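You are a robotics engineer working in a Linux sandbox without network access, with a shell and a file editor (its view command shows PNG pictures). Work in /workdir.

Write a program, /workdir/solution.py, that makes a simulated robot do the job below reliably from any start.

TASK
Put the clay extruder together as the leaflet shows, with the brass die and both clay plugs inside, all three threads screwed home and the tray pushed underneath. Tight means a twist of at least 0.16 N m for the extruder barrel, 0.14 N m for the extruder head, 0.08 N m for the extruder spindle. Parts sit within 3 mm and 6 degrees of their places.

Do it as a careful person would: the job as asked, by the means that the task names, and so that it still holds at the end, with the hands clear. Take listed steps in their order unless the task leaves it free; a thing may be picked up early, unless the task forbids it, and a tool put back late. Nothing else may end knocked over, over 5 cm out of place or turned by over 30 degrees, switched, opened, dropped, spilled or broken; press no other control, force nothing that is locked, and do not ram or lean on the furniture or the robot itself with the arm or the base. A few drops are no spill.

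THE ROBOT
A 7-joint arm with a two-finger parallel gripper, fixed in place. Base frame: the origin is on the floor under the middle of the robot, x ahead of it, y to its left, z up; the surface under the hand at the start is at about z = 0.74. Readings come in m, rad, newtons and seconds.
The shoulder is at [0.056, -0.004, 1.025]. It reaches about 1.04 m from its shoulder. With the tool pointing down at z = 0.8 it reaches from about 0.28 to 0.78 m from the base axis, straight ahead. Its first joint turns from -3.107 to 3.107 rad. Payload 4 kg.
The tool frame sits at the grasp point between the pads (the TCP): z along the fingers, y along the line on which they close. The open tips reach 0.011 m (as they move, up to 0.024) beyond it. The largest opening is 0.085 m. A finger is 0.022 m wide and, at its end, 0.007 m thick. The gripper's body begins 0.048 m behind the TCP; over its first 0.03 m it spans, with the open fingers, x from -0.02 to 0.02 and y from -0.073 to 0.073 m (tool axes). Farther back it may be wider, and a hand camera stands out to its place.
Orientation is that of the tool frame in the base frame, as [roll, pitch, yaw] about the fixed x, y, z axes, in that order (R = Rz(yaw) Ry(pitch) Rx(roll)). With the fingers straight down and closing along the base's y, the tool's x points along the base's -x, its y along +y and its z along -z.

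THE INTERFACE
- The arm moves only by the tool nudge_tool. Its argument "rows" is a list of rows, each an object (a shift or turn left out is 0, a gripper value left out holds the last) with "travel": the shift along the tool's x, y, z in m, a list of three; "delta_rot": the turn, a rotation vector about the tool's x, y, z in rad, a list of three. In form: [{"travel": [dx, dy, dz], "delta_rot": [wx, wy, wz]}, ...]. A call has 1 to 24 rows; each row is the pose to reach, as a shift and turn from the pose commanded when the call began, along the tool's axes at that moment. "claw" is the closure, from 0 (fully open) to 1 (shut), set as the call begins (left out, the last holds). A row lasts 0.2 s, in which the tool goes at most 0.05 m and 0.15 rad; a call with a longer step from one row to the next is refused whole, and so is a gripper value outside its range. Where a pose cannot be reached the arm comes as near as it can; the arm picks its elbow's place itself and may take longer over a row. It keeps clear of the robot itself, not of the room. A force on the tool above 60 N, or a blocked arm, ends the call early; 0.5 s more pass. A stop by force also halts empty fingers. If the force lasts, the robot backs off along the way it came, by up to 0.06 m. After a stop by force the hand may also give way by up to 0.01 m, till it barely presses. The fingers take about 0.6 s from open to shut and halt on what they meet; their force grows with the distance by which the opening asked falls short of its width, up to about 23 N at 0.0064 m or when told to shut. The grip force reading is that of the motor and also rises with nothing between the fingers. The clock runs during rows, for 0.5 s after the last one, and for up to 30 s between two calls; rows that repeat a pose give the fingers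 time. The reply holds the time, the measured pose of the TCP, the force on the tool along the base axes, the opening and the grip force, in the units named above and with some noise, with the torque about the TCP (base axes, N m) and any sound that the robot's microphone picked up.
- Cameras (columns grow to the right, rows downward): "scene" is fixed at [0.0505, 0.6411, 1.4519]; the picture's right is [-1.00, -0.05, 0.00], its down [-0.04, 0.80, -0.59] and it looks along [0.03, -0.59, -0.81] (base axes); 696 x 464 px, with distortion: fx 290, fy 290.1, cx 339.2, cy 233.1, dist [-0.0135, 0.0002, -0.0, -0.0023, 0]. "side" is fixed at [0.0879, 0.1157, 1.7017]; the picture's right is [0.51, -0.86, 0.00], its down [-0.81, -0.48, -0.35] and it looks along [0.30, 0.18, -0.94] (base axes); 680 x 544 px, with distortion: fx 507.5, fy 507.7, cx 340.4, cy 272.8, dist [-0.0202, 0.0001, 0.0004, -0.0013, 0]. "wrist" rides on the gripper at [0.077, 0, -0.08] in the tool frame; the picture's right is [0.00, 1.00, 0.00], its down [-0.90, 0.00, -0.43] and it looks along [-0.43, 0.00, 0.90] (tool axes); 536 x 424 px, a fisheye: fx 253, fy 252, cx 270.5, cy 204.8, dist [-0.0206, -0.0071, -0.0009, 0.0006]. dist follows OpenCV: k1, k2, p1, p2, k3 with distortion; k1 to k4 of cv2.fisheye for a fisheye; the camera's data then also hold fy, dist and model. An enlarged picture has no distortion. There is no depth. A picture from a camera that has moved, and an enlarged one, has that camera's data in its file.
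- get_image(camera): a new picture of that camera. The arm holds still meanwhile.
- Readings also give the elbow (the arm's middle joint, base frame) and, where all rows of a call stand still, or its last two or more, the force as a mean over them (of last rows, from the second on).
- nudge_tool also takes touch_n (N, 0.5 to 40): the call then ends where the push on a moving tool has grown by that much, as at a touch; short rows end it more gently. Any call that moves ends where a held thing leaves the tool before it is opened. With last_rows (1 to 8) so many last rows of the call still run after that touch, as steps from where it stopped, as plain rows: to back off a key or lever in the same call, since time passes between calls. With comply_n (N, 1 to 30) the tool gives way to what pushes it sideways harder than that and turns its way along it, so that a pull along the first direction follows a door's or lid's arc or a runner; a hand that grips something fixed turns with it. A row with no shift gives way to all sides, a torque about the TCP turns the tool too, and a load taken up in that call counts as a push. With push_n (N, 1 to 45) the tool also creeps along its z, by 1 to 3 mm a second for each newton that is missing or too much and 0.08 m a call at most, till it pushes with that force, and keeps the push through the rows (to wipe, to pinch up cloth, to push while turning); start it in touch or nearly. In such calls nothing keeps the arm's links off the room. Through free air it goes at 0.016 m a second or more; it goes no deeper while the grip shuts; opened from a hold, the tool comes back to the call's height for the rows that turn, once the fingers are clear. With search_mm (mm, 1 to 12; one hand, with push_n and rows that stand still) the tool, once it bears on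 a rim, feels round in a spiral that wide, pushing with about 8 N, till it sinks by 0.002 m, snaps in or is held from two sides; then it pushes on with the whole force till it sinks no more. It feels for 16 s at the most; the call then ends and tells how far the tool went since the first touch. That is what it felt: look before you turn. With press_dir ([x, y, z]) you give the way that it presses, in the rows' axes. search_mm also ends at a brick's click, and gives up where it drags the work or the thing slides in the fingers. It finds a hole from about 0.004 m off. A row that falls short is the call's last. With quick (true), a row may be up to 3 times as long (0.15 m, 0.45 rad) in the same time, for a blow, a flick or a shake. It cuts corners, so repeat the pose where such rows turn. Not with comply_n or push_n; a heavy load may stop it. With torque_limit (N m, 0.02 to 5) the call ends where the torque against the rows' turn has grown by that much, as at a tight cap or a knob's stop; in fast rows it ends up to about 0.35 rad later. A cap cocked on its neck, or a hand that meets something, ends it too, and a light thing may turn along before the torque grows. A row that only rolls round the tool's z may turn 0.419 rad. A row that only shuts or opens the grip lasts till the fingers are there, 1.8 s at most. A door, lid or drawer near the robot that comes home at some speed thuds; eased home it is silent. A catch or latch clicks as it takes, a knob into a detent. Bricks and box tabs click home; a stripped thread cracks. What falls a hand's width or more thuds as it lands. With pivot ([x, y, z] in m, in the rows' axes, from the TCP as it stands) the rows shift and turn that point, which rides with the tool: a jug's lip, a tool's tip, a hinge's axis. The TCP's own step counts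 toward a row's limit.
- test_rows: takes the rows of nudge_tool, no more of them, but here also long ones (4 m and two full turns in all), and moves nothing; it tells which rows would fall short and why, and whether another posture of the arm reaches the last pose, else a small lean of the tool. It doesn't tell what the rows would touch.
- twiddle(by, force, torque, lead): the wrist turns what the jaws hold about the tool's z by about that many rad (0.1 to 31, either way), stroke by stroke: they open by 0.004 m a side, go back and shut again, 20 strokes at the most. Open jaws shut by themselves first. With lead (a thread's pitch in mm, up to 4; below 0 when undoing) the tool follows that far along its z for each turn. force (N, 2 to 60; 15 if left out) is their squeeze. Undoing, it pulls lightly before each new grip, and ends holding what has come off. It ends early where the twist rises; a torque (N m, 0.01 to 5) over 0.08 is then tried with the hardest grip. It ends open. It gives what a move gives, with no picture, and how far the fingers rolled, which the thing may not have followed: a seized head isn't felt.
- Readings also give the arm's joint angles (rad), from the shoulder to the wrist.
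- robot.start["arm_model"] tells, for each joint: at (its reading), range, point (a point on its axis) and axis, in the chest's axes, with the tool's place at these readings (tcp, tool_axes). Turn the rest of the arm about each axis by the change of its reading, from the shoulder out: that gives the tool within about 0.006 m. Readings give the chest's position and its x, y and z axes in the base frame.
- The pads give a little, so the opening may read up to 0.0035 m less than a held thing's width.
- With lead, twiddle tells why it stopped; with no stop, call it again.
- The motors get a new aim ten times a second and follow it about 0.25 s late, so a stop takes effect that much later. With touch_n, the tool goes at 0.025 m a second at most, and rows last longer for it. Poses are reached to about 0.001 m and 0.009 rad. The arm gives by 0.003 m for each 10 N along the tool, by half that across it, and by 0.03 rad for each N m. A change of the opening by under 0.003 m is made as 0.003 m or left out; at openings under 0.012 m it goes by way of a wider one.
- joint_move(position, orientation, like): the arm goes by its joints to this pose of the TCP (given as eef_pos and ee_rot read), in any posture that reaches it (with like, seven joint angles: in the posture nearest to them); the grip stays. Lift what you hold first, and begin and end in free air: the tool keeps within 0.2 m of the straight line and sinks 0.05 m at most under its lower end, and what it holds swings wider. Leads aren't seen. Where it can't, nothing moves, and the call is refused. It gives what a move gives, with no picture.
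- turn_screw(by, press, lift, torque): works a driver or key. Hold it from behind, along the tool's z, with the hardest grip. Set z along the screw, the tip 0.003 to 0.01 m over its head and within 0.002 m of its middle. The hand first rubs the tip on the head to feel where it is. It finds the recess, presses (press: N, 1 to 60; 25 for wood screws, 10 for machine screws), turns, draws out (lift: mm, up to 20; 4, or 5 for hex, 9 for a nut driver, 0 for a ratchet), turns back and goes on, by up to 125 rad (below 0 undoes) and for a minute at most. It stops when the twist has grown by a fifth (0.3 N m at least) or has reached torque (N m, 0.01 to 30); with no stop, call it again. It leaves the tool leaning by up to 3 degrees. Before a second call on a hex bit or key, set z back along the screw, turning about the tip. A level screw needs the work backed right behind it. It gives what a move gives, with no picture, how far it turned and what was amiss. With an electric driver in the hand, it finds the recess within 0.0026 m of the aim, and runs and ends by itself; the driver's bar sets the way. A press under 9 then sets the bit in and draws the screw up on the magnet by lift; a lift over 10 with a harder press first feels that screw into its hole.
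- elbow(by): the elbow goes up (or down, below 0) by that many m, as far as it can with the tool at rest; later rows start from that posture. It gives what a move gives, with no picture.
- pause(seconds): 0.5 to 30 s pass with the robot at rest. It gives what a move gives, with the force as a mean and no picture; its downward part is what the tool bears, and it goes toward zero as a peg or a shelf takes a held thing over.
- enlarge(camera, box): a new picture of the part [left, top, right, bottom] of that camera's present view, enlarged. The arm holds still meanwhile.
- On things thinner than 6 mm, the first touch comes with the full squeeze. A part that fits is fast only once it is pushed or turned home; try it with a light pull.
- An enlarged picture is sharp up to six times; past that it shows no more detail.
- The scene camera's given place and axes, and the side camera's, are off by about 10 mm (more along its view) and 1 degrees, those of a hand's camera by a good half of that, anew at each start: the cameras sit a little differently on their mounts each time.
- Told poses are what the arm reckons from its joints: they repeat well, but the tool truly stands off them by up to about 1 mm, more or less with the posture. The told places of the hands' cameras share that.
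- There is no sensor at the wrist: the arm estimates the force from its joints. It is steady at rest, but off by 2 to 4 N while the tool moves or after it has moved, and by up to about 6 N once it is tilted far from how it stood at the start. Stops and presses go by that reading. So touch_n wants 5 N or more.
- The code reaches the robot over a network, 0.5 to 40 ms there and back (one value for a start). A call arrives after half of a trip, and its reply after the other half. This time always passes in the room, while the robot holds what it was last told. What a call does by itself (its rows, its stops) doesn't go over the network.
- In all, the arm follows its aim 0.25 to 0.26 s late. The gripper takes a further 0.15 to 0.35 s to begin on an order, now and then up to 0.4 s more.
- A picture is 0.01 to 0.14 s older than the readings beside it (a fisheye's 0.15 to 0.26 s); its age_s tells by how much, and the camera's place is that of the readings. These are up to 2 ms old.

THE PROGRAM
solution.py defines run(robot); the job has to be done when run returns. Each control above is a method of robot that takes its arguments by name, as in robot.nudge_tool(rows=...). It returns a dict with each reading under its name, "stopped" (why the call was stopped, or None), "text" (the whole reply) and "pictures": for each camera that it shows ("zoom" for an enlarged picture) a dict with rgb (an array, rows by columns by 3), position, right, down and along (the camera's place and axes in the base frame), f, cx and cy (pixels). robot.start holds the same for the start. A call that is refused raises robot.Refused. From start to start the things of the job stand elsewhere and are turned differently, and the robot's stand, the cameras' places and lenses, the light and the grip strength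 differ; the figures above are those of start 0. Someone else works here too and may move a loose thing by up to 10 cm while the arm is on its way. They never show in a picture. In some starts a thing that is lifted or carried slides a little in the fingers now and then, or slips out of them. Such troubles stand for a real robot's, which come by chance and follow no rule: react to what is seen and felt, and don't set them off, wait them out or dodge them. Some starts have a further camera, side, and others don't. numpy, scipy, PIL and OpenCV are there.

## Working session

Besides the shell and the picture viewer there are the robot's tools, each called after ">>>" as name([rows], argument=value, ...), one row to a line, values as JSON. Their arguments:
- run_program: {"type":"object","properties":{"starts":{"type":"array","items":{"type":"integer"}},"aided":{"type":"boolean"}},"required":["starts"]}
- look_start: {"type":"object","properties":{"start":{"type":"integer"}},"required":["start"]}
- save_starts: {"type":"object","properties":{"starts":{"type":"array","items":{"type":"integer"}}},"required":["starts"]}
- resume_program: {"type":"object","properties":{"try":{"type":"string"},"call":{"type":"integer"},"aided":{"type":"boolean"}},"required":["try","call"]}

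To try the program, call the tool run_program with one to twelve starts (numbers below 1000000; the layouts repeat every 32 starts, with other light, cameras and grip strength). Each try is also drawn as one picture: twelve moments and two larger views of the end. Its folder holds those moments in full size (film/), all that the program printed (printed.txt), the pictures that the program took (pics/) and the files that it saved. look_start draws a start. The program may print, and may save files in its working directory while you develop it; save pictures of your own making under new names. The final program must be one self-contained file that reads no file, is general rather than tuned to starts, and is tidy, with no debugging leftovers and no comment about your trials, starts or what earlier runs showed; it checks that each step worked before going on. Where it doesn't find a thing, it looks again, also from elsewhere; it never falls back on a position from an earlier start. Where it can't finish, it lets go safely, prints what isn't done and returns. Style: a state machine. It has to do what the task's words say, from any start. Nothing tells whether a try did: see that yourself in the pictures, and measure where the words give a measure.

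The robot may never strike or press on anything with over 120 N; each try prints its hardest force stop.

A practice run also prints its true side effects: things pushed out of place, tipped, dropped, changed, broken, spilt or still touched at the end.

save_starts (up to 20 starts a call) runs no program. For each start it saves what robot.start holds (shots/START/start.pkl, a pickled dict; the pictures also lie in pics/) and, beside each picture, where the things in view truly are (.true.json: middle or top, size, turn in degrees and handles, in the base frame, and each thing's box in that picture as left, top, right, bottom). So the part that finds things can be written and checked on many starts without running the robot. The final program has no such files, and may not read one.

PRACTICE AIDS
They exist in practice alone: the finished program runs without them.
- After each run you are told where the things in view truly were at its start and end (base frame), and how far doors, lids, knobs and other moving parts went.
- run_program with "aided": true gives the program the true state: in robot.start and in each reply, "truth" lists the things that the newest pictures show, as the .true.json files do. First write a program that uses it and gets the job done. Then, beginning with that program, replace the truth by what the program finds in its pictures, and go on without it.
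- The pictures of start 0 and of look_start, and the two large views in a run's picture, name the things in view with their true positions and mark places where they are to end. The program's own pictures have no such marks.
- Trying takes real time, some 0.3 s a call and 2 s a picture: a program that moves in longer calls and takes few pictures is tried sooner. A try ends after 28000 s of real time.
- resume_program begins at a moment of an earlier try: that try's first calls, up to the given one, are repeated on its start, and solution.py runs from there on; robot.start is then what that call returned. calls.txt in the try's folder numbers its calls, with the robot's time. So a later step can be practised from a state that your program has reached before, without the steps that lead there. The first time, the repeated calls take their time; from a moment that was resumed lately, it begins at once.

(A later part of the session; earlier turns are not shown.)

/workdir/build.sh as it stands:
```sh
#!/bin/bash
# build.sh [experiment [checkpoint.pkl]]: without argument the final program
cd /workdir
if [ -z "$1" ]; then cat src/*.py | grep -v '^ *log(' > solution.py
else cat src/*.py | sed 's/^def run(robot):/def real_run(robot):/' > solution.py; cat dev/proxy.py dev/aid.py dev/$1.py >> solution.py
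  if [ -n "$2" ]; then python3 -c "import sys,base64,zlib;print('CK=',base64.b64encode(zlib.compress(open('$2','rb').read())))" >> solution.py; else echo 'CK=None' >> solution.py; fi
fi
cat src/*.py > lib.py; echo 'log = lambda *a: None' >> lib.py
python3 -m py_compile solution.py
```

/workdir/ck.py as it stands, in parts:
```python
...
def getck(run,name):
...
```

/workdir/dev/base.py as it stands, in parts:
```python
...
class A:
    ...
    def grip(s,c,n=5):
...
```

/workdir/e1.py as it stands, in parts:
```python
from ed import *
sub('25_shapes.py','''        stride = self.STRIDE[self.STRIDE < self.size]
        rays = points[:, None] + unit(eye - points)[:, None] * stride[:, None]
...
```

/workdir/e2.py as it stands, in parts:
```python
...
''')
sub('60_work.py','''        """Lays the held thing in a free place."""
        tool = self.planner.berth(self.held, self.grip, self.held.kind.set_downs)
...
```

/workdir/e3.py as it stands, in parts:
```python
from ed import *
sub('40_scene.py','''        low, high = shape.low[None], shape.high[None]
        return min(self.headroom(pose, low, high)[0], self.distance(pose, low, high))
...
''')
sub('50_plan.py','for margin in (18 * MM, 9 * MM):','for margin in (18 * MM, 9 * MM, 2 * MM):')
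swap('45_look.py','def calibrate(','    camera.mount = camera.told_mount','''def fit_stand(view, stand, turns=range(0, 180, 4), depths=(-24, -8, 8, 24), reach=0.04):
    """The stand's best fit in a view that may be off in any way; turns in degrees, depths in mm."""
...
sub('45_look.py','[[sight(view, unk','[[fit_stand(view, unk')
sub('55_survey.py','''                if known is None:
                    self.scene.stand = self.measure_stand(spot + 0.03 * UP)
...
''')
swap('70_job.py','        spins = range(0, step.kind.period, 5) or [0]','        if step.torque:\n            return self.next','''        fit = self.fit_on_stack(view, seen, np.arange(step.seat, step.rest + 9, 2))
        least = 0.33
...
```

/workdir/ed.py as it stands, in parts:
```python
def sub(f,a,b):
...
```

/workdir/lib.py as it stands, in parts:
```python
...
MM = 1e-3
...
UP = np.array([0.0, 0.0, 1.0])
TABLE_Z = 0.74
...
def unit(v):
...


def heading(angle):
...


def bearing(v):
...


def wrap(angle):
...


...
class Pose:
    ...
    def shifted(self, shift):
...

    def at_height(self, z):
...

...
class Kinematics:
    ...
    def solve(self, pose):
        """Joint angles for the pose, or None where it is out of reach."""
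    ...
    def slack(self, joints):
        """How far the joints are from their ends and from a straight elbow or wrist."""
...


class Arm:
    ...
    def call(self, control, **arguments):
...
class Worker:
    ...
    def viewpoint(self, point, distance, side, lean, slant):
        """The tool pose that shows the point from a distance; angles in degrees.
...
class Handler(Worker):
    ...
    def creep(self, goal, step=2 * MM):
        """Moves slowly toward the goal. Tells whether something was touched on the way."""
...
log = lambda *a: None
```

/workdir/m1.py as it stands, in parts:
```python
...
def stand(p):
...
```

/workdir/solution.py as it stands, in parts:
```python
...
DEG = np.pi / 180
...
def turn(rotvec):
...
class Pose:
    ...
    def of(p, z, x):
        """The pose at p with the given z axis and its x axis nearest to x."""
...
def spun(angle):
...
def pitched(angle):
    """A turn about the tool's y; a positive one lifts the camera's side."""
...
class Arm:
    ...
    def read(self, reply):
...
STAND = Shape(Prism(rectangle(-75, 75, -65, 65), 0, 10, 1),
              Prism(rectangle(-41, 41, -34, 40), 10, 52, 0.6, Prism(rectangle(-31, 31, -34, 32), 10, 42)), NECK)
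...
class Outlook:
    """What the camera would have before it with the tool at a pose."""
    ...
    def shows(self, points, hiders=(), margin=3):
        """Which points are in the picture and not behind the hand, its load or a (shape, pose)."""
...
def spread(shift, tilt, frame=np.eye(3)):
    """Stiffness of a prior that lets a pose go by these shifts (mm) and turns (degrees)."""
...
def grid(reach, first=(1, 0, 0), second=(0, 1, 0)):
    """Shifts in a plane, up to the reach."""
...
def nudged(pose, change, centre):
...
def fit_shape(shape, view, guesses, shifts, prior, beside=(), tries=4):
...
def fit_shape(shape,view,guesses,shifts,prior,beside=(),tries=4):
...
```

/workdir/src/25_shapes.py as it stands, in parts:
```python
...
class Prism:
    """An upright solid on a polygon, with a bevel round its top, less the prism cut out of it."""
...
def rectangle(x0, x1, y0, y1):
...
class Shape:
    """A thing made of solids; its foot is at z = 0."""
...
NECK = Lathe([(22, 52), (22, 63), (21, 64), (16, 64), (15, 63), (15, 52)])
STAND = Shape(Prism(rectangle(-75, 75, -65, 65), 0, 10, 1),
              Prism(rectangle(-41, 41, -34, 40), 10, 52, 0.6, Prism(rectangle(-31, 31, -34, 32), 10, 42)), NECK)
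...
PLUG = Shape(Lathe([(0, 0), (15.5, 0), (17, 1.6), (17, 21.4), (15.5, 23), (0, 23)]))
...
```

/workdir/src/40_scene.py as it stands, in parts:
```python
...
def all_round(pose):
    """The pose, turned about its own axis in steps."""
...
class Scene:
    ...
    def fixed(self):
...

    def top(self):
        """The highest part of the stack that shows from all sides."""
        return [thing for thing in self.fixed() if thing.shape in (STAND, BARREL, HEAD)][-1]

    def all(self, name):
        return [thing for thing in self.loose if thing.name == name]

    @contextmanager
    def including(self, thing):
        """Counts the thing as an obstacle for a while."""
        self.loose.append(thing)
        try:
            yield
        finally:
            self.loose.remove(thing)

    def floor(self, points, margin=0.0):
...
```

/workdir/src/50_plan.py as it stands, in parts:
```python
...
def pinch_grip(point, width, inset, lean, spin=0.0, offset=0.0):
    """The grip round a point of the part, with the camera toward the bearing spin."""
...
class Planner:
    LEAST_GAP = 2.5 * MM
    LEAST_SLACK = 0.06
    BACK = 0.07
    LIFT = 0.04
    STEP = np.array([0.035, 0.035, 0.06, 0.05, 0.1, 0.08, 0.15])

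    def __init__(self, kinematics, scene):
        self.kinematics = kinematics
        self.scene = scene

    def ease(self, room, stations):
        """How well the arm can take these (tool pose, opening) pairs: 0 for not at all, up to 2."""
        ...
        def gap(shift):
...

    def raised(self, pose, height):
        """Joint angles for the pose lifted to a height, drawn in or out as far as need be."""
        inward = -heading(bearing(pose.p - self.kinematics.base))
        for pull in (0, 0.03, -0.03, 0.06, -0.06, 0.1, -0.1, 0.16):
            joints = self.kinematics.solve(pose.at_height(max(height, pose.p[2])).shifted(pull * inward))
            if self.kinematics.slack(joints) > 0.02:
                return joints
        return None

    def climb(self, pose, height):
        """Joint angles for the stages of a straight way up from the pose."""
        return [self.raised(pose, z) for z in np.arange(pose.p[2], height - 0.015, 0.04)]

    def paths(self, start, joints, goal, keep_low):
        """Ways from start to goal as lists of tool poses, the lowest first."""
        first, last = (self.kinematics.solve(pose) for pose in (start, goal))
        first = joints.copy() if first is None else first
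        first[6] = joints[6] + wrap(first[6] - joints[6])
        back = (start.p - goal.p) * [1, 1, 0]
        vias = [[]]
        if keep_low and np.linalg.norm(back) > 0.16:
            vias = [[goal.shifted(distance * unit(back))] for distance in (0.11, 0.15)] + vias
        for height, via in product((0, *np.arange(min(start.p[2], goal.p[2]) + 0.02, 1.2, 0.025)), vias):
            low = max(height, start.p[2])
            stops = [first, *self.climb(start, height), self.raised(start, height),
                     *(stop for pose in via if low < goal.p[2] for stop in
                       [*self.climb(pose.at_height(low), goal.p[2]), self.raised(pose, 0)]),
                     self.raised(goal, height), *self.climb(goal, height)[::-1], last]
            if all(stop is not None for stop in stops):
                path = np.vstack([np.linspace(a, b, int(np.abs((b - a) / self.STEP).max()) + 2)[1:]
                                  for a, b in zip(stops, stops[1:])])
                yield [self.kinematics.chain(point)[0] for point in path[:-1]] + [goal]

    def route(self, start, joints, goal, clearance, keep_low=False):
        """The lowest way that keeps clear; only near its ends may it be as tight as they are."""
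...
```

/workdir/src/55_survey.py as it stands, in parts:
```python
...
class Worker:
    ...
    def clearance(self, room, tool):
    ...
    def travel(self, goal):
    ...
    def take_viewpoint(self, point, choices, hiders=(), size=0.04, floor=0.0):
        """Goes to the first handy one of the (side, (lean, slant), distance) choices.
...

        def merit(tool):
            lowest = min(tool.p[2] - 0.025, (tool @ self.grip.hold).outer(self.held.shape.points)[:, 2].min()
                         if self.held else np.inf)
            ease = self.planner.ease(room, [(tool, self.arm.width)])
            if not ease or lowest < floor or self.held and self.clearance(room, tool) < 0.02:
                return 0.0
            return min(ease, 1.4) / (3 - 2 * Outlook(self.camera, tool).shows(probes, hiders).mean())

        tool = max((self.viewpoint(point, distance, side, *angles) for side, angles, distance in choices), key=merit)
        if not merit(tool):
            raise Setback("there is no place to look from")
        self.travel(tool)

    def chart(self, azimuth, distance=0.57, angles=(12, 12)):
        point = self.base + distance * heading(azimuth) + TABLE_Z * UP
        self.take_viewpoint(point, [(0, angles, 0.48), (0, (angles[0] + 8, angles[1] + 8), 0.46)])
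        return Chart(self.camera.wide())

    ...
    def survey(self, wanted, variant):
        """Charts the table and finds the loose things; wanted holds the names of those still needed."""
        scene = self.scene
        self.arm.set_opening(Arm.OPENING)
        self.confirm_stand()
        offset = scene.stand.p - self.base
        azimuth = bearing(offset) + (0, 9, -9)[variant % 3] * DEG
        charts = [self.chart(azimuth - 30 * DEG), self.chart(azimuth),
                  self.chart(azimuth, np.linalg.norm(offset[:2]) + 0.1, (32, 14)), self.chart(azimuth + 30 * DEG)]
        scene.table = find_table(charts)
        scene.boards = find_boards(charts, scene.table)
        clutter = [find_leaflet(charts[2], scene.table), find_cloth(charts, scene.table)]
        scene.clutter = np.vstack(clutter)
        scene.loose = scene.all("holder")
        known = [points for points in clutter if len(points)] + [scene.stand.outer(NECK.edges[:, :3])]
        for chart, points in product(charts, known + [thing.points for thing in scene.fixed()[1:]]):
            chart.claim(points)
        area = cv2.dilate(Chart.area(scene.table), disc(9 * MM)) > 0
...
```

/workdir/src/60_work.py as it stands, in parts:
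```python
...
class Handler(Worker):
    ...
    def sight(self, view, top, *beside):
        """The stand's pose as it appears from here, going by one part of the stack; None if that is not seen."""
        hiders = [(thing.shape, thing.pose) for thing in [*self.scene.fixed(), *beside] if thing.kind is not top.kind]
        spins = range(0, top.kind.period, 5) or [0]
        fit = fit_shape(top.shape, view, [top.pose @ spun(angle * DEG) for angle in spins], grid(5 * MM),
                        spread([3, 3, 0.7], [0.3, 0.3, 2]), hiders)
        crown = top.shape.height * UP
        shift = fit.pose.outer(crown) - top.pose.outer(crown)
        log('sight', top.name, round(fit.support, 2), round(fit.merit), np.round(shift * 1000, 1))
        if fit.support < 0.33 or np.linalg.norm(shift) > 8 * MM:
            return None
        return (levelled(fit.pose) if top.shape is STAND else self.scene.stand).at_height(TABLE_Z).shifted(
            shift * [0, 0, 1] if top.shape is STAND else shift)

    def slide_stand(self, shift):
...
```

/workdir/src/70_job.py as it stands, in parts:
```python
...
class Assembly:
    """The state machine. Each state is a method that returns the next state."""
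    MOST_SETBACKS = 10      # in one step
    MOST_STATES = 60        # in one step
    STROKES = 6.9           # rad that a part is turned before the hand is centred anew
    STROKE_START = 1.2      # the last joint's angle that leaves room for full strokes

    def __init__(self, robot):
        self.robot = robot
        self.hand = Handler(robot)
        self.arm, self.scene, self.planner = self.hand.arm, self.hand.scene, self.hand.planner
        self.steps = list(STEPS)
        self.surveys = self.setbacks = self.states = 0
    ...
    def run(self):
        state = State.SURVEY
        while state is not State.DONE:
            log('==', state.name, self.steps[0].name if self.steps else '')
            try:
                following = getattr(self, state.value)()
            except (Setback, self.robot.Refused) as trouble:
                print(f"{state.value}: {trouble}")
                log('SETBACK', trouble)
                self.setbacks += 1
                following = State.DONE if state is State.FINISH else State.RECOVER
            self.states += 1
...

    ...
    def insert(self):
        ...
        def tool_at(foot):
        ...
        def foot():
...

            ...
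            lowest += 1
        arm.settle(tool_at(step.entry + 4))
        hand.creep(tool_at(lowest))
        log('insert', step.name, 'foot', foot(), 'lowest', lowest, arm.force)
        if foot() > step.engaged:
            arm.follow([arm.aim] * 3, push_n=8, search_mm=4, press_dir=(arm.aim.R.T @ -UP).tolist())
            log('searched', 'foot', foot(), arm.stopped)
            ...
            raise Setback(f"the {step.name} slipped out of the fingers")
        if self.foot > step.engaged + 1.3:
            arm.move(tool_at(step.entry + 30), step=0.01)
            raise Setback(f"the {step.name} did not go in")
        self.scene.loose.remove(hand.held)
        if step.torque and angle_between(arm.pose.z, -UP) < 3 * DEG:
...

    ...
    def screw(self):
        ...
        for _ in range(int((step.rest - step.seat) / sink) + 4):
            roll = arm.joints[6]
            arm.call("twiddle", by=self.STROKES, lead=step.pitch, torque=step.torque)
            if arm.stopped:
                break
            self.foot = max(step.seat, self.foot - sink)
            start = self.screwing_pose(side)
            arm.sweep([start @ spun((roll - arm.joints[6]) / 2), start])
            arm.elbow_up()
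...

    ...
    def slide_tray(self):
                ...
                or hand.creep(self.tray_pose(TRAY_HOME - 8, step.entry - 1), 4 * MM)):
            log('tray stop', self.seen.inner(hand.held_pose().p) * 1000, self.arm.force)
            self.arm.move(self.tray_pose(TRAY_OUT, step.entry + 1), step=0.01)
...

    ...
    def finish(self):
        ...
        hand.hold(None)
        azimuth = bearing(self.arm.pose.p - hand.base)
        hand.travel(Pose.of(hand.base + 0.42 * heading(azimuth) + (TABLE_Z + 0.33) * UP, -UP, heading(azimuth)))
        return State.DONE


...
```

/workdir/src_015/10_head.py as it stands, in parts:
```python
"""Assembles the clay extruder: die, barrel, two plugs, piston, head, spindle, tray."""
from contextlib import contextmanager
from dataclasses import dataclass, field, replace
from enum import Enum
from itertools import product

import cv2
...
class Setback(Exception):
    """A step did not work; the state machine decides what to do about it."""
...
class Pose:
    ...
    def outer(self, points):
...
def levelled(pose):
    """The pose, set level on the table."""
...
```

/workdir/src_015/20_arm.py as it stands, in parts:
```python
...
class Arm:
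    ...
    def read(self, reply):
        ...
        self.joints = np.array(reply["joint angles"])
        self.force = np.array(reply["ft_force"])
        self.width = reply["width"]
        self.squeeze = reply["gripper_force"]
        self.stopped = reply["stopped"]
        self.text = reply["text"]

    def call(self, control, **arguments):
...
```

```bash
cd /workdir && cat ed.py && python3 - <<'EOF'
from ed import *
sub('50_plan.py','''    def raised(self, pose, height):
        """Joint angles for the pose lifted to a height, drawn in or out as far as need be."""
        inward = -heading(bearing(pose.p - self.kinematics.base))
        for pull in (0, 0.03, -0.03, 0.06, -0.06, 0.1, -0.1, 0.16):
            joints = self.kinematics.solve(pose.at_height(max(height, pose.p[2])).shifted(pull * inward))
            if self.kinematics.slack(joints) > 0.02:
                return joints
        return None

    def climb(self, pose, height):
        """Joint angles for the stages of a straight way up from the pose."""
        return [self.raised(pose, z) for z in np.arange(pose.p[2], height - 0.015, 0.04)]
''','''    def raised(self, pose, height, roll):
        """Joint angles for the pose lifted to a height and drawn in or out; the last one is near roll."""
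        inward = -heading(bearing(pose.p - self.kinematics.base))
        for pull in (0, 0.03, -0.03, 0.06, -0.06, 0.1, -0.1, 0.16):
            joints = self.kinematics.solve(pose.at_height(max(height, pose.p[2])).shifted(pull * inward))
            if joints is not None:
                joints[6] = np.clip(roll + wrap(joints[6] - roll), -self.MOST_ROLL, self.MOST_ROLL)
            if self.kinematics.slack(joints) > 0.02:
                return joints
        return None

    def climb(self, pose, height, roll):
        """Joint angles for the stages of a straight way up from the pose."""
        stages = [*np.arange(pose.p[2], height - 0.015, 0.04), height]
        return [self.raised(pose, z, roll) for z in stages]
''')
sub('50_plan.py','''        vias = [[]]
        if keep_low and np.linalg.norm(back) > 0.16:
            vias = [[goal.shifted(distance * unit(back))] for distance in (0.11, 0.15)] + vias
        for height, via in product((0, *np.arange(min(start.p[2], goal.p[2]) + 0.02, 1.2, 0.025)), vias):
            low = max(height, start.p[2])
            stops = [first, *self.climb(start, height), self.raised(start, height),
                     *(stop for pose in via if low < goal.p[2] for stop in
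                       [*self.climb(pose.at_height(low), goal.p[2]), self.raised(pose, 0)]),
                     self.raised(goal, height), *self.climb(goal, height)[::-1], last]
''','''        heights = (0, *np.arange(min(start.p[2], goal.p[2]) + 0.02, 1.2, 0.025))
        run_ups = (0.11, 0.15, 0) if keep_low and np.linalg.norm(back) > 0.16 else (0,)
        for height, run_up in product(heights, run_ups):
            low = max(height, start.p[2])
            if run_up and low >= goal.p[2]:
                continue
            stops = [first, *self.climb(start, height, first[6])]
            if run_up:
                stops += self.climb(goal.shifted(run_up * unit(back)).at_height(low), goal.p[2], last[6])
            stops += [*self.climb(goal, height, last[6])[::-1], last]
''')
sub('50_plan.py','''    LEAST_SLACK = 0.06
''','''    LEAST_SLACK = 0.06
    MOST_ROLL = 3.0
''')
sub('70_job.py','''        hand.creep(tool_at(lowest))
        log('insert', step.name, 'foot', foot(), 'lowest', lowest, arm.force)
        if foot() > step.engaged:
''','''        if hand.creep(tool_at(lowest)) and foot() > step.engaged:
            log('first stop', foot())
            hand.creep(tool_at(lowest))
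        log('insert', step.name, 'foot', foot(), 'lowest', lowest, arm.force)
        if foot() > step.engaged + self.GRACE:
''')
sub('70_job.py','''        if self.foot > step.engaged + 1.3:''','''        if self.foot > step.engaged + self.GRACE:''')
sub('70_job.py','''    STROKES = 6.9 ''','''    GRACE = 1.3             # mm by which a part that is in may seem to stand too high
    STROKES = 6.9 ''')
sub('70_job.py','''            roll = arm.joints[6]
            arm.call("twiddle", by=self.STROKES, lead=step.pitch, torque=step.torque)
            if arm.stopped:
''','''            roll = arm.joints[6]
            arm.call("twiddle", by=self.STROKES, lead=step.pitch, torque=step.torque)
            drift = (arm.pose.p - self.seen.p) * [1, 1, 0]
            if np.linalg.norm(drift) > 4 * MM:      # the hand has followed the loose stand
                self.seen, self.scene.stand = self.seen.shifted(drift), self.scene.stand.shifted(drift)
            if arm.stopped:
''')
EOF
./build.sh full; cat > t10.py <<'EOF'
from ck import *
A=getck('017_start146','RECOVER'); H=A.hand; sc=A.scene; P=A.planner; K=P.kinematics
print(A.arm.pose.p,A.arm.joints)
goal=H.viewpoint(H.base+0.57*heading(0.1)+TABLE_Z*UP,0.48,0,12,12)
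room=sc.room()
r=P.route(A.arm.pose,A.arm.joints,goal,lambda t:room.gap(t,0.085))
for p in r: print(p.p.round(3),K.solve(p).round(2))
EOF
python3 t10.py
```

```text
def sub(f,a,b):
    f='src/'+f; s=open(f).read(); assert s.count(a)==1,(f,s.count(a),a); open(f,'w').write(s.replace(a,b))
def swap(f,a,b,new):
    f='src/'+f; s=open(f).read(); i=s.index(a); j=s.index(b,i) if b else len(s); open(f,'w').write(s[:i]+new+s[j:])
runs/017_start146/ck_2_RECOVER_die.pkl
[0.459  0.0397 1.0539] [-0.656  0.415 -1.1    1.548  0.37   1.407  2.669]
[0.459 0.041 1.054] [ 0.1   0.23 -0.    1.57 -0.    1.34  3.  ]
[0.465 0.042 1.057] [ 0.1   0.23 -0.    1.56 -0.    1.34  2.85]
[0.471 0.042 1.061] [ 0.1   0.24 -0.    1.54 -0.    1.35  2.7 ]
[0.477 0.043 1.064] [ 0.1   0.24 -0.    1.52 -0.    1.35  2.55]
[0.482 0.043 1.067] [ 0.1   0.25 -0.    1.51 -0.    1.35  2.4 ]
[0.488 0.044 1.071] [ 0.1   0.25 -0.    1.49 -0.    1.35  2.25]
[0.494 0.044 1.074] [ 0.1   0.25 -0.    1.47 -0.    1.35  2.1 ]
[0.5   0.045 1.078] [ 0.1   0.26 -0.    1.45 -0.    1.35  1.95]
[0.505 0.046 1.081] [ 0.1   0.26 -0.    1.44 -0.    1.36  1.8 ]
[0.511 0.046 1.085] [ 0.1   0.27 -0.    1.42 -0.    1.36  1.65]
[0.516 0.047 1.088] [ 0.1   0.27 -0.    1.4  -0.    1.36  1.5 ]
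[0.522 0.047 1.092] [ 0.1   0.28 -0.    1.39 -0.    1.36  1.35]
[0.527 0.048 1.096] [ 0.1   0.28 -0.    1.37 -0.    1.36  1.2 ]
[0.532 0.048 1.099] [ 0.1   0.29 -0.    1.35 -0.    1.36  1.05]
[0.538 0.049 1.103] [ 0.1   0.29 -0.    1.34 -0.    1.37  0.9 ]
[0.543 0.049 1.107] [ 0.1   0.3  -0.    1.32 -0.    1.37  0.75]
[0.548 0.05  1.111] [ 0.1   0.3  -0.    1.3  -0.    1.37  0.6 ]
[0.553 0.05  1.114] [ 0.1   0.31 -0.    1.29 -0.    1.37  0.45]
[0.559 0.051 1.118] [ 0.1   0.31 -0.    1.27  0.    1.37  0.3 ]
[0.564 0.051 1.122] [ 0.1   0.32 -0.    1.25  0.    1.37  0.15]
[0.569 0.052 1.126] [ 0.1   0.32 -0.    1.24  0.    1.38 -0.  ]
[0.569 0.051 1.126] [ 0.1   0.32 -0.    1.24 -0.    1.38  0.  ]
```

```bash
cd /workdir && ./build.sh && awk 'length>115{print FILENAME":"FNR": "length}' solution.py | wc -l; awk 'length>115{print FNR": "$0}' solution.py; python3 -m pyflakes solution.py 2>&1 | head; wc solution.py; cat dev/full.py dev/aid.py | head -120
```

```text
5
852:     for turns, depths, reach in (((0, -2, 2), range(-36, 37, 6), 0.03), ((0,), (0,), 6 * MM), ((0,), (0,), 3 * MM)):
1304:         tool = max((self.viewpoint(point, distance, side, *angles) for side, angles, distance in choices), key=merit)
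1482:         slid = fit_shape(shape, view, turned, grid(9 * MM, tool.x, tool.z), spread([4, 1, 4], [1.5, 5, 1.5], tool.R), tries=6)
1533:         hiders = [(thing.shape, thing.pose) for thing in [*self.scene.fixed(), *beside] if thing.kind is not top.kind]
1885:         hand.take_viewpoint(point, product((0, 60, -60), ((10, 5), (20, 15), (30, 22), (35, 10)), (0.3, 0.36)), stack[1:])
python3.13: No module named pyflakes
 1942 10870 91268 solution.py
def experiment(px):
    global log
    A=Assembly(px); plain=log
    def log(*a):
        plain(*a)
        if a and a[0]=='==':
            px.tag=a[1]+' '+a[2]
            if a[1] in('FETCH','INSERT','SCREW','REGRIP','PUSH_TRAY','RECOVER'): ckpt(px,A,a[1]+'_'+a[2])
            px.save()
    A.run()
_fs=fit_shape
def _overlay(shape,view,fit,beside):
    im=view.rgb[:,:,::-1].copy(); _,px,nm=view.edges(shape,fit.pose,beside)
    for p in px: cv2.circle(im,tuple(np.round(p).astype(int).tolist()),1,(255,0,255),-1)
    n=view.camera.arm.robot.n; _overlay.k[n]=_overlay.k.get(n,0)+1
    cv2.imwrite('fit_%04d_%d.jpg'%(n,_overlay.k[n]),im,[cv2.IMWRITE_JPEG_QUALITY,85])
_overlay.k={}
def fit_shape(shape,view,guesses,shifts,prior,beside=(),tries=4):
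    f=_fs(shape,view,guesses,shifts,prior,beside,tries)
    if not view.camera.arm.robot.tag.startswith('SURVEY') and _overlay.k.get(view.camera.arm.robot.n,0)<3: _overlay(shape,view,f,beside)
    return f
def from_truth(px, H):
    names = {'stand': 'stand', 'brass': 'die', 'barrel': 'barrel', 'plug': 'plug', 'piston': 'piston', 'extruder head': 'head', 'spindle': 'spindle', 'tray': 'tray', 'star die': 'other die', 'ribbon die': 'other die'}
    H.scene.things.clear(); H.scene.boards.clear()
    for k, l in px.truth.items():
        for t in l:
            c = np.array(t['centre']); R = turn(UP * t['yaw'] * DEG)
            if 'board' in k: H.scene.boards.append(Pose(c, R))
            for a, b in names.items():
                if a in k:
                    kind = KINDS[b]
                    H.scene.things.append(Thing(kind, Pose(c - R @ kind.shape.middle, R)))
                    H.scene.things[-1].truth = t
    for t in H.scene.all('spindle'):
        H.scene.things.append(Thing(KINDS['holder'], t.pose))
import io, base64, zlib
class _P(pickle.Pickler):
    def persistent_id(s, o):
        if isinstance(o, Proxy): return ('robot',)
        if isinstance(o, Kind): return ('kind', o.name)
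        if isinstance(o, type) and globals().get(o.__name__) is o and o.__module__ == __name__: return ('cls', o.__name__)
    def reducer_override(s, o):
        if isinstance(o, np.ndarray) and o.ndim == 3 and o.size > 100000: return np.zeros, (o.shape, o.dtype)
        return NotImplemented
def ckpt(px, obj, name):
    _P(open('ck_%d_%s.pkl' % (px.n, name), 'wb'), 2).dump(obj); log('CKPT', name, px.n)
def restore(px):
    class U(pickle.Unpickler):
        def persistent_load(s, p): return px if p[0] == 'robot' else KINDS[p[1]] if p[0] == 'kind' else globals()[p[1]]
    return U(io.BytesIO(zlib.decompress(base64.b64decode(CK)))).load()
```

```bash
cd /workdir && python3 - <<'EOF'
from ed import *
sub('10_head.py','''"""Assembles the clay extruder: die, barrel, two plugs, piston, head, spindle, tray."""''',
'''"""Assembles the clay extruder: die, barrel, two plugs, piston, head, spindle, tray.

The wrist camera charts the table by colour and finds each thing's pose by fitting its shape to
the edges in a close-up. A state machine (Assembly) fetches the parts in turn, puts each in its
place, screws it home if it has a thread, and measures the result before it goes on.
"""''')
sub('45_look.py','''    for turns, depths, reach in (((0, -2, 2), range(-36, 37, 6), 0.03), ((0,), (0,), 6 * MM), ((0,), (0,), 3 * MM)):
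''','''    passes = [((0, -2, 2), range(-36, 37, 6), 0.03), ((0,), (0,), 6 * MM), ((0,), (0,), 3 * MM)]
    for turns, depths, reach in passes:
''')
sub('55_survey.py','''        def merit(tool):
            lowest = min(tool.p[2] - 0.025, (tool @ self.grip.hold).outer(self.held.shape.points)[:, 2].min()
                         if self.held else np.inf)
            ease = self.planner.ease(room, [(tool, self.arm.width)])
            if not ease or lowest < floor or self.held and self.clearance(room, tool) < 0.02:
                return 0.0
            return min(ease, 1.4) / (3 - 2 * Outlook(self.camera, tool).shows(probes, hiders).mean())

        tool = max((self.viewpoint(point, distance, side, *angles) for side, angles, distance in choices), key=merit)
        if not merit(tool):
            raise Setback("there is no place to look from")
        self.travel(tool)
''','''        def merit(tool):
            ease = self.planner.ease(room, [(tool, self.arm.width)])
            if not ease or tool.p[2] - 0.025 < floor:
                return 0.0
            if self.held:
                load = (tool @ self.grip.hold).outer(self.held.shape.points)
                if load[:, 2].min() < floor or self.clearance(room, tool) < 0.02:
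                    return 0.0
            share = Outlook(self.camera, tool).shows(probes, hiders).mean()
            return min(ease, 1.4) / (3 - 2 * share)

        tools = [self.viewpoint(point, distance, side, *angles) for side, angles, distance in choices]
        best = max(tools, key=merit)
        if not merit(best):
            raise Setback("there is no place to look from")
        self.travel(best)
''')
sub('60_work.py','''        slid = fit_shape(shape, view, turned, grid(9 * MM, tool.x, tool.z), spread([4, 1, 4], [1.5, 5, 1.5], tool.R), tries=6)
''','''        slid = fit_shape(shape, view, turned, grid(9 * MM, tool.x, tool.z),
                         spread([4, 1, 4], [1.5, 5, 1.5], tool.R), tries=6)
''')
sub('60_work.py','''        """The stand's pose as it appears from here, going by one part of the stack; None if that is not seen."""
        hiders = [(thing.shape, thing.pose) for thing in [*self.scene.fixed(), *beside] if thing.kind is not top.kind]
''','''        """The stand's pose as it appears from here, by one part of the stack; None if that is not seen."""
        hiders = [(thing.shape, thing.pose) for thing in [*self.scene.fixed(), *beside]
                  if thing.kind is not top.kind]
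''')
sub('60_work.py','''        return (levelled(fit.pose) if top.shape is STAND else self.scene.stand).at_height(TABLE_Z).shifted(
            shift * [0, 0, 1] if top.shape is STAND else shift)
''','''        if top.shape is STAND:
            return levelled(fit.pose).shifted(shift[2] * UP)
        return self.scene.stand.shifted(shift)
''')
sub('70_job.py','''        hand.take_viewpoint(point, product((0, 60, -60), ((10, 5), (20, 15), (30, 22), (35, 10)), (0.3, 0.36)), stack[1:])
''','''        looks = product((0, 60, -60), ((10, 5), (20, 15), (30, 22), (35, 10)), (0.3, 0.36))
        hand.take_viewpoint(point, looks, stack[1:])
''')
s=open('src/70_job.py').read().replace('self.scene.loose.remove(hand.held)','self.scene.forget(hand.held)'); open('src/70_job.py','w').write(s)
sub('40_scene.py','''    @contextmanager
    def including''','''    def forget(self, thing):
        self.loose = [other for other in self.loose if other is not thing]

    @contextmanager
    def including''')
sub('40_scene.py','''            self.loose.remove(thing)
''','''            self.forget(thing)
''')
sub('70_job.py','''except (Setback, self.robot.Refused) as trouble:''','''except (Setback, self.robot.Refused, ValueError) as trouble:''')
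EOF
./build.sh; awk 'length>110{print FNR": "$0}' solution.py
python3 - <<'EOF'
import ast,re,collections
src=open('/workdir/solution.py').read(); t=ast.parse(src)
words=collections.Counter(re.findall(r'[A-Za-z_]\w*',src))
for n in ast.walk(t):
    if isinstance(n,(ast.FunctionDef,ast.ClassDef)) and words[n.name]<2: print('unused def',n.name)
    if isinstance(n,ast.alias) and words[n.asname or n.name]<2: print('unused import',n.name)
    if isinstance(n,ast.Attribute) and isinstance(n.ctx,ast.Store) and words[n.attr]<2: print('unused attr',n.attr)
    if isinstance(n,ast.Name) and isinstance(n.ctx,ast.Store) and words[n.id]<2: print('unused name',n.id,n.lineno)
    if isinstance(n,ast.FunctionDef):
        st={x.id for x in ast.walk(n) if isinstance(x,ast.Name) and isinstance(x.ctx,ast.Store)}|{a.arg for a in n.args.args}
        ld={x.id for x in ast.walk(n) if isinstance(x,ast.Name) and isinstance(x.ctx,ast.Load)}
        for u in st-ld-{'_','self'}: print('unused local',n.name,u)
EOF
```

```text
372:               Prism(rectangle(-41, 41, -34, 40), 10, 52, 0.6, Prism(rectangle(-31, 31, -34, 32), 10, 42)), NECK)
699:             return all_round(self.pose) + all_round(self.pose.shifted(PLUG.height * self.pose.z) @ pitched(np.pi))
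850:         return nudged(camera.told_mount, x[:6], camera.told_mount.p), Pose(np.r_[x[6:8], TABLE_Z]) @ spun(x[8])
1067:             grip = pinch_grip(point * MM, pinch.width * MM, pinch.inset * MM, lean * DEG, spin, pinch.offset * MM)
1168:         """A clear slide of the stand that lets the upright hand reach over it; None if it needs or has none."""
1240:             return min(gap - 2 * MM + 0.2 * max(np.linalg.norm(pose.p - point) - 0.03, 0) for point, gap in ends)
1254:     STAND_LOOKS = list(product((0, 45, -45), ((0, 15), (0, 0), (25, 0), (12, -8), (40, 5)), (0.3, 0.36, 0.42)))
1293:         R = turn(lean * DEG * heading(outward - np.pi / 2)) @ Pose.of(point, -UP, heading(outward + side * DEG)).R
1357:         """Looks for the stand within that reach, and so many degrees, of a guess. Tells whether it is there."""
1395:                   self.chart(azimuth, np.linalg.norm(offset[:2]) + 0.1, (32, 14)), self.chart(azimuth + 30 * DEG)]
1492:         fit = fit_shape(shape, view, spins, grid(2 * MM, tool.x, tool.z), spread([2, 1, 1], [1.5, 2, 1.5], tool.R))
1494:         turned = [nudged(fit.pose, np.r_[np.zeros(3), tool.y * angle * DEG], pads) for angle in range(-28, 29, 4)]
1836:         stack = [(thing.shape, thing.pose.shifted(stand.p - self.scene.stand.p)) for thing in self.scene.fixed()
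1904:         stand = fit_shape(STAND, view, [scene.stand], grid(8 * MM), spread([4, 4, 0.5], [0.3, 0.3, 2]), stack[1:])
1954:         hand.travel(Pose.of(hand.base + 0.42 * heading(azimuth) + (TABLE_Z + 0.33) * UP, -UP, heading(azimuth)))
unused def __matmul__
unused local outline eye
unused attr force
unused attr squeeze
```

```bash
cd /workdir && python3 - <<'EOF'
from ed import *
sub('20_arm.py','''        self.force = np.array(reply["ft_force"])
''','')
sub('20_arm.py','''        self.squeeze = reply["gripper_force"]
''','')
sub('20_arm.py','''        self.text = reply["text"]
''','')
s=open('src/70_job.py').read().replace(', self.arm.force','').replace(', arm.force',''); open('src/70_job.py','w').write(s)
sub('25_shapes.py','''              Prism(rectangle(-41, 41, -34, 40), 10, 52, 0.6, Prism(rectangle(-31, 31, -34, 32), 10, 42)), NECK)
''','''              Prism(rectangle(-41, 41, -34, 40), 10, 52, 0.6, cut=TUNNEL), NECK)
''')
sub('25_shapes.py','''STAND = Shape(''','''TUNNEL = Prism(rectangle(-31, 31, -34, 32), 10, 42)
STAND = Shape(''')
sub('40_scene.py','''            return all_round(self.pose) + all_round(self.pose.shifted(PLUG.height * self.pose.z) @ pitched(np.pi))
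''','''            upended = self.pose.shifted(PLUG.height * self.pose.z) @ pitched(np.pi)
            return all_round(self.pose) + all_round(upended)
''')
sub('45_look.py','''        return nudged(camera.told_mount, x[:6], camera.told_mount.p), Pose(np.r_[x[6:8], TABLE_Z]) @ spun(x[8])
''','''        mount = nudged(camera.told_mount, x[:6], camera.told_mount.p)
        return mount, Pose(np.r_[x[6:8], TABLE_Z]) @ spun(x[8])
''')
sub('50_plan.py','''            grip = pinch_grip(point * MM, pinch.width * MM, pinch.inset * MM, lean * DEG, spin, pinch.offset * MM)
''','''            grip = pinch_grip(point * MM, pinch.width * MM, pinch.inset * MM, lean * DEG, spin,
                              pinch.offset * MM)
''')
sub('50_plan.py','''"""A clear slide of the stand that lets the upright hand reach over it; None if it needs or has none."""''',
'''"""A clear slide that brings the stand in reach of the upright hand, if it needs and has one."""''')
sub('50_plan.py','''            return min(gap - 2 * MM + 0.2 * max(np.linalg.norm(pose.p - point) - 0.03, 0) for point, gap in ends)
''','''            return min(gap - 2 * MM + 0.2 * max(np.linalg.norm(pose.p - point) - 0.03, 0)
                       for point, gap in ends)
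''')
sub('55_survey.py','''    STAND_LOOKS = list(product((0, 45, -45), ((0, 15), (0, 0), (25, 0), (12, -8), (40, 5)), (0.3, 0.36, 0.42)))
''','''    STAND_LOOKS = list(product((0, 45, -45), ((0, 15), (0, 0), (25, 0), (12, -8), (40, 5)),
                               (0.3, 0.36, 0.42)))
''')
sub('55_survey.py','''        R = turn(lean * DEG * heading(outward - np.pi / 2)) @ Pose.of(point, -UP, heading(outward + side * DEG)).R
''','''        upright = Pose.of(point, -UP, heading(outward + side * DEG))
        R = turn(lean * DEG * heading(outward - np.pi / 2)) @ upright.R
''')
sub('55_survey.py','''"""Looks for the stand within that reach, and so many degrees, of a guess. Tells whether it is there."""''',
'''"""Tells whether the stand is seen within that reach, and so many degrees, of a guess."""''')
sub('55_survey.py','''        charts = [self.chart(azimuth - 30 * DEG), self.chart(azimuth),
                  self.chart(azimuth, np.linalg.norm(offset[:2]) + 0.1, (32, 14)), self.chart(azimuth + 30 * DEG)]
''','''        beyond = np.linalg.norm(offset[:2]) + 0.1
        charts = [self.chart(azimuth - 30 * DEG), self.chart(azimuth),
                  self.chart(azimuth, beyond, (32, 14)), self.chart(azimuth + 30 * DEG)]
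''')
sub('60_work.py','''        fit = fit_shape(shape, view, spins, grid(2 * MM, tool.x, tool.z), spread([2, 1, 1], [1.5, 2, 1.5], tool.R))
''','''        fit = fit_shape(shape, view, spins, grid(2 * MM, tool.x, tool.z),
                        spread([2, 1, 1], [1.5, 2, 1.5], tool.R))
''')
sub('60_work.py','''        turned = [nudged(fit.pose, np.r_[np.zeros(3), tool.y * angle * DEG], pads) for angle in range(-28, 29, 4)]
''','''        turned = [nudged(fit.pose, np.r_[np.zeros(3), tool.y * angle * DEG], pads)
                  for angle in range(-28, 29, 4)]
''')
sub('70_job.py','''        stack = [(thing.shape, thing.pose.shifted(stand.p - self.scene.stand.p)) for thing in self.scene.fixed()
                 if thing.shape is not PLUG]
''','''        stack = [(thing.shape, thing.pose.shifted(stand.p - self.scene.stand.p))
                 for thing in self.scene.fixed() if thing.shape is not PLUG]
''')
sub('70_job.py','''        stand = fit_shape(STAND, view, [scene.stand], grid(8 * MM), spread([4, 4, 0.5], [0.3, 0.3, 2]), stack[1:])
''','''        stand = fit_shape(STAND, view, [scene.stand], grid(8 * MM), spread([4, 4, 0.5], [0.3, 0.3, 2]),
                          stack[1:])
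''')
sub('70_job.py','''        azimuth = bearing(self.arm.pose.p - hand.base)
        hand.travel(Pose.of(hand.base + 0.42 * heading(azimuth) + (TABLE_Z + 0.33) * UP, -UP, heading(azimuth)))
''','''        outward = heading(bearing(self.arm.pose.p - hand.base))
        hand.travel(Pose.of(hand.base + 0.42 * outward + (TABLE_Z + 0.33) * UP, -UP, outward))
''')
EOF
./build.sh; awk 'length>110{print FNR": "$0}' solution.py; grep -n 'force\|squeeze\|\.text' src/*.py; cat dev/proxy.py; ./build.sh full
```

```text
# ======================= development only =======================
import pickle, time, traceback
np.set_printoptions(precision=4, suppress=True, linewidth=200)
_t0 = time.time()
_log = open('log.txt', 'w')
def log(*a):
    print(*a, file=_log, flush=True)
class Proxy:
    def __init__(s, robot):
        s._r = robot; s.start = robot.start; s.Refused = robot.Refused; s.n = 0; s.shots = []; s.state = robot.start; s.truth = {}; s.tag = ''
        s._truth(robot.start)
    def _truth(s, r):
        for n in set(t['name'] for t in r.get('truth') or []):
            s.truth[n] = [t for t in r['truth'] if t['name'] == n]
    def T(s, n, i=0):
        return [t for k, v in s.truth.items() if n in k for t in v][i]
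    def __getattr__(s, name):
        def f(**kw):
            try: r = getattr(s._r, name)(**kw)
            except s.Refused as e:
                log('REFUSED', name, e); raise
            s.n += 1; s._truth(r)
            opt = {k: (round(v, 3) if isinstance(v, float) else v) for k, v in kw.items() if k not in ('rows', 'like', 'position', 'orientation')}
            if 'eef_pos' in r:
                s.state = r
                known = ('time_s', 'eef_pos', 'ee_rot', 'ft_force', 'moment', 'width', 'gripper_force', 'joint angles', 'elbow', 'chest', 'joints allow')
                extra = [l for l in r['text'].split('\n') if not l.startswith(known)]
                log('#%d %.1f/%d %s' % (s.n, r['time_s'], time.time() - _t0, name[:5]), len(kw.get('rows', [])), opt or '', np.round(np.array(r['eef_pos']) * 1000, 1), 'F', r['ft_force'], 'M', r['moment'], 'w%.1f g%.0f' % (r['width'] * 1000, r['gripper_force']), 'q', np.round(r['joint angles'], 2), ' | '.join(extra))
            elif r.get('pictures'):
                for k, pc in r['pictures'].items():
                    pc = dict(pc); pc['jpg'] = cv2.imencode('.jpg', pc.pop('rgb')[:, :, ::-1], [cv2.IMWRITE_JPEG_QUALITY, 97, cv2.IMWRITE_JPEG_SAMPLING_FACTOR, cv2.IMWRITE_JPEG_SAMPLING_FACTOR_444])[1].tobytes()
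                    s.shots.append(dict(n=s.n, tag=s.tag, kind=k, pic=pc, opt=opt, truth=r.get('truth'), state={k: v for k, v in s.state.items() if k not in ('pictures', 'truth')}))
                log('#%d pic %d' % (s.n, len(s.shots) - 1), s.tag, opt)
            else: log('#%d' % s.n, name, r['text'])
            return r
        return f
    def save(s):
        st = dict(s.start); st['pictures'] = {k: {a: b for a, b in v.items() if a != 'rgb'} for k, v in st.get('pictures', {}).items()}
        pickle.dump(dict(start=st, shots=s.shots), open('shots.pkl', 'wb'))
def run(robot):
    px = Proxy(robot)
    try: experiment(px)
    except Exception:
        log(traceback.format_exc()); print(traceback.format_exc()[-600:])
    finally: px.save()
```

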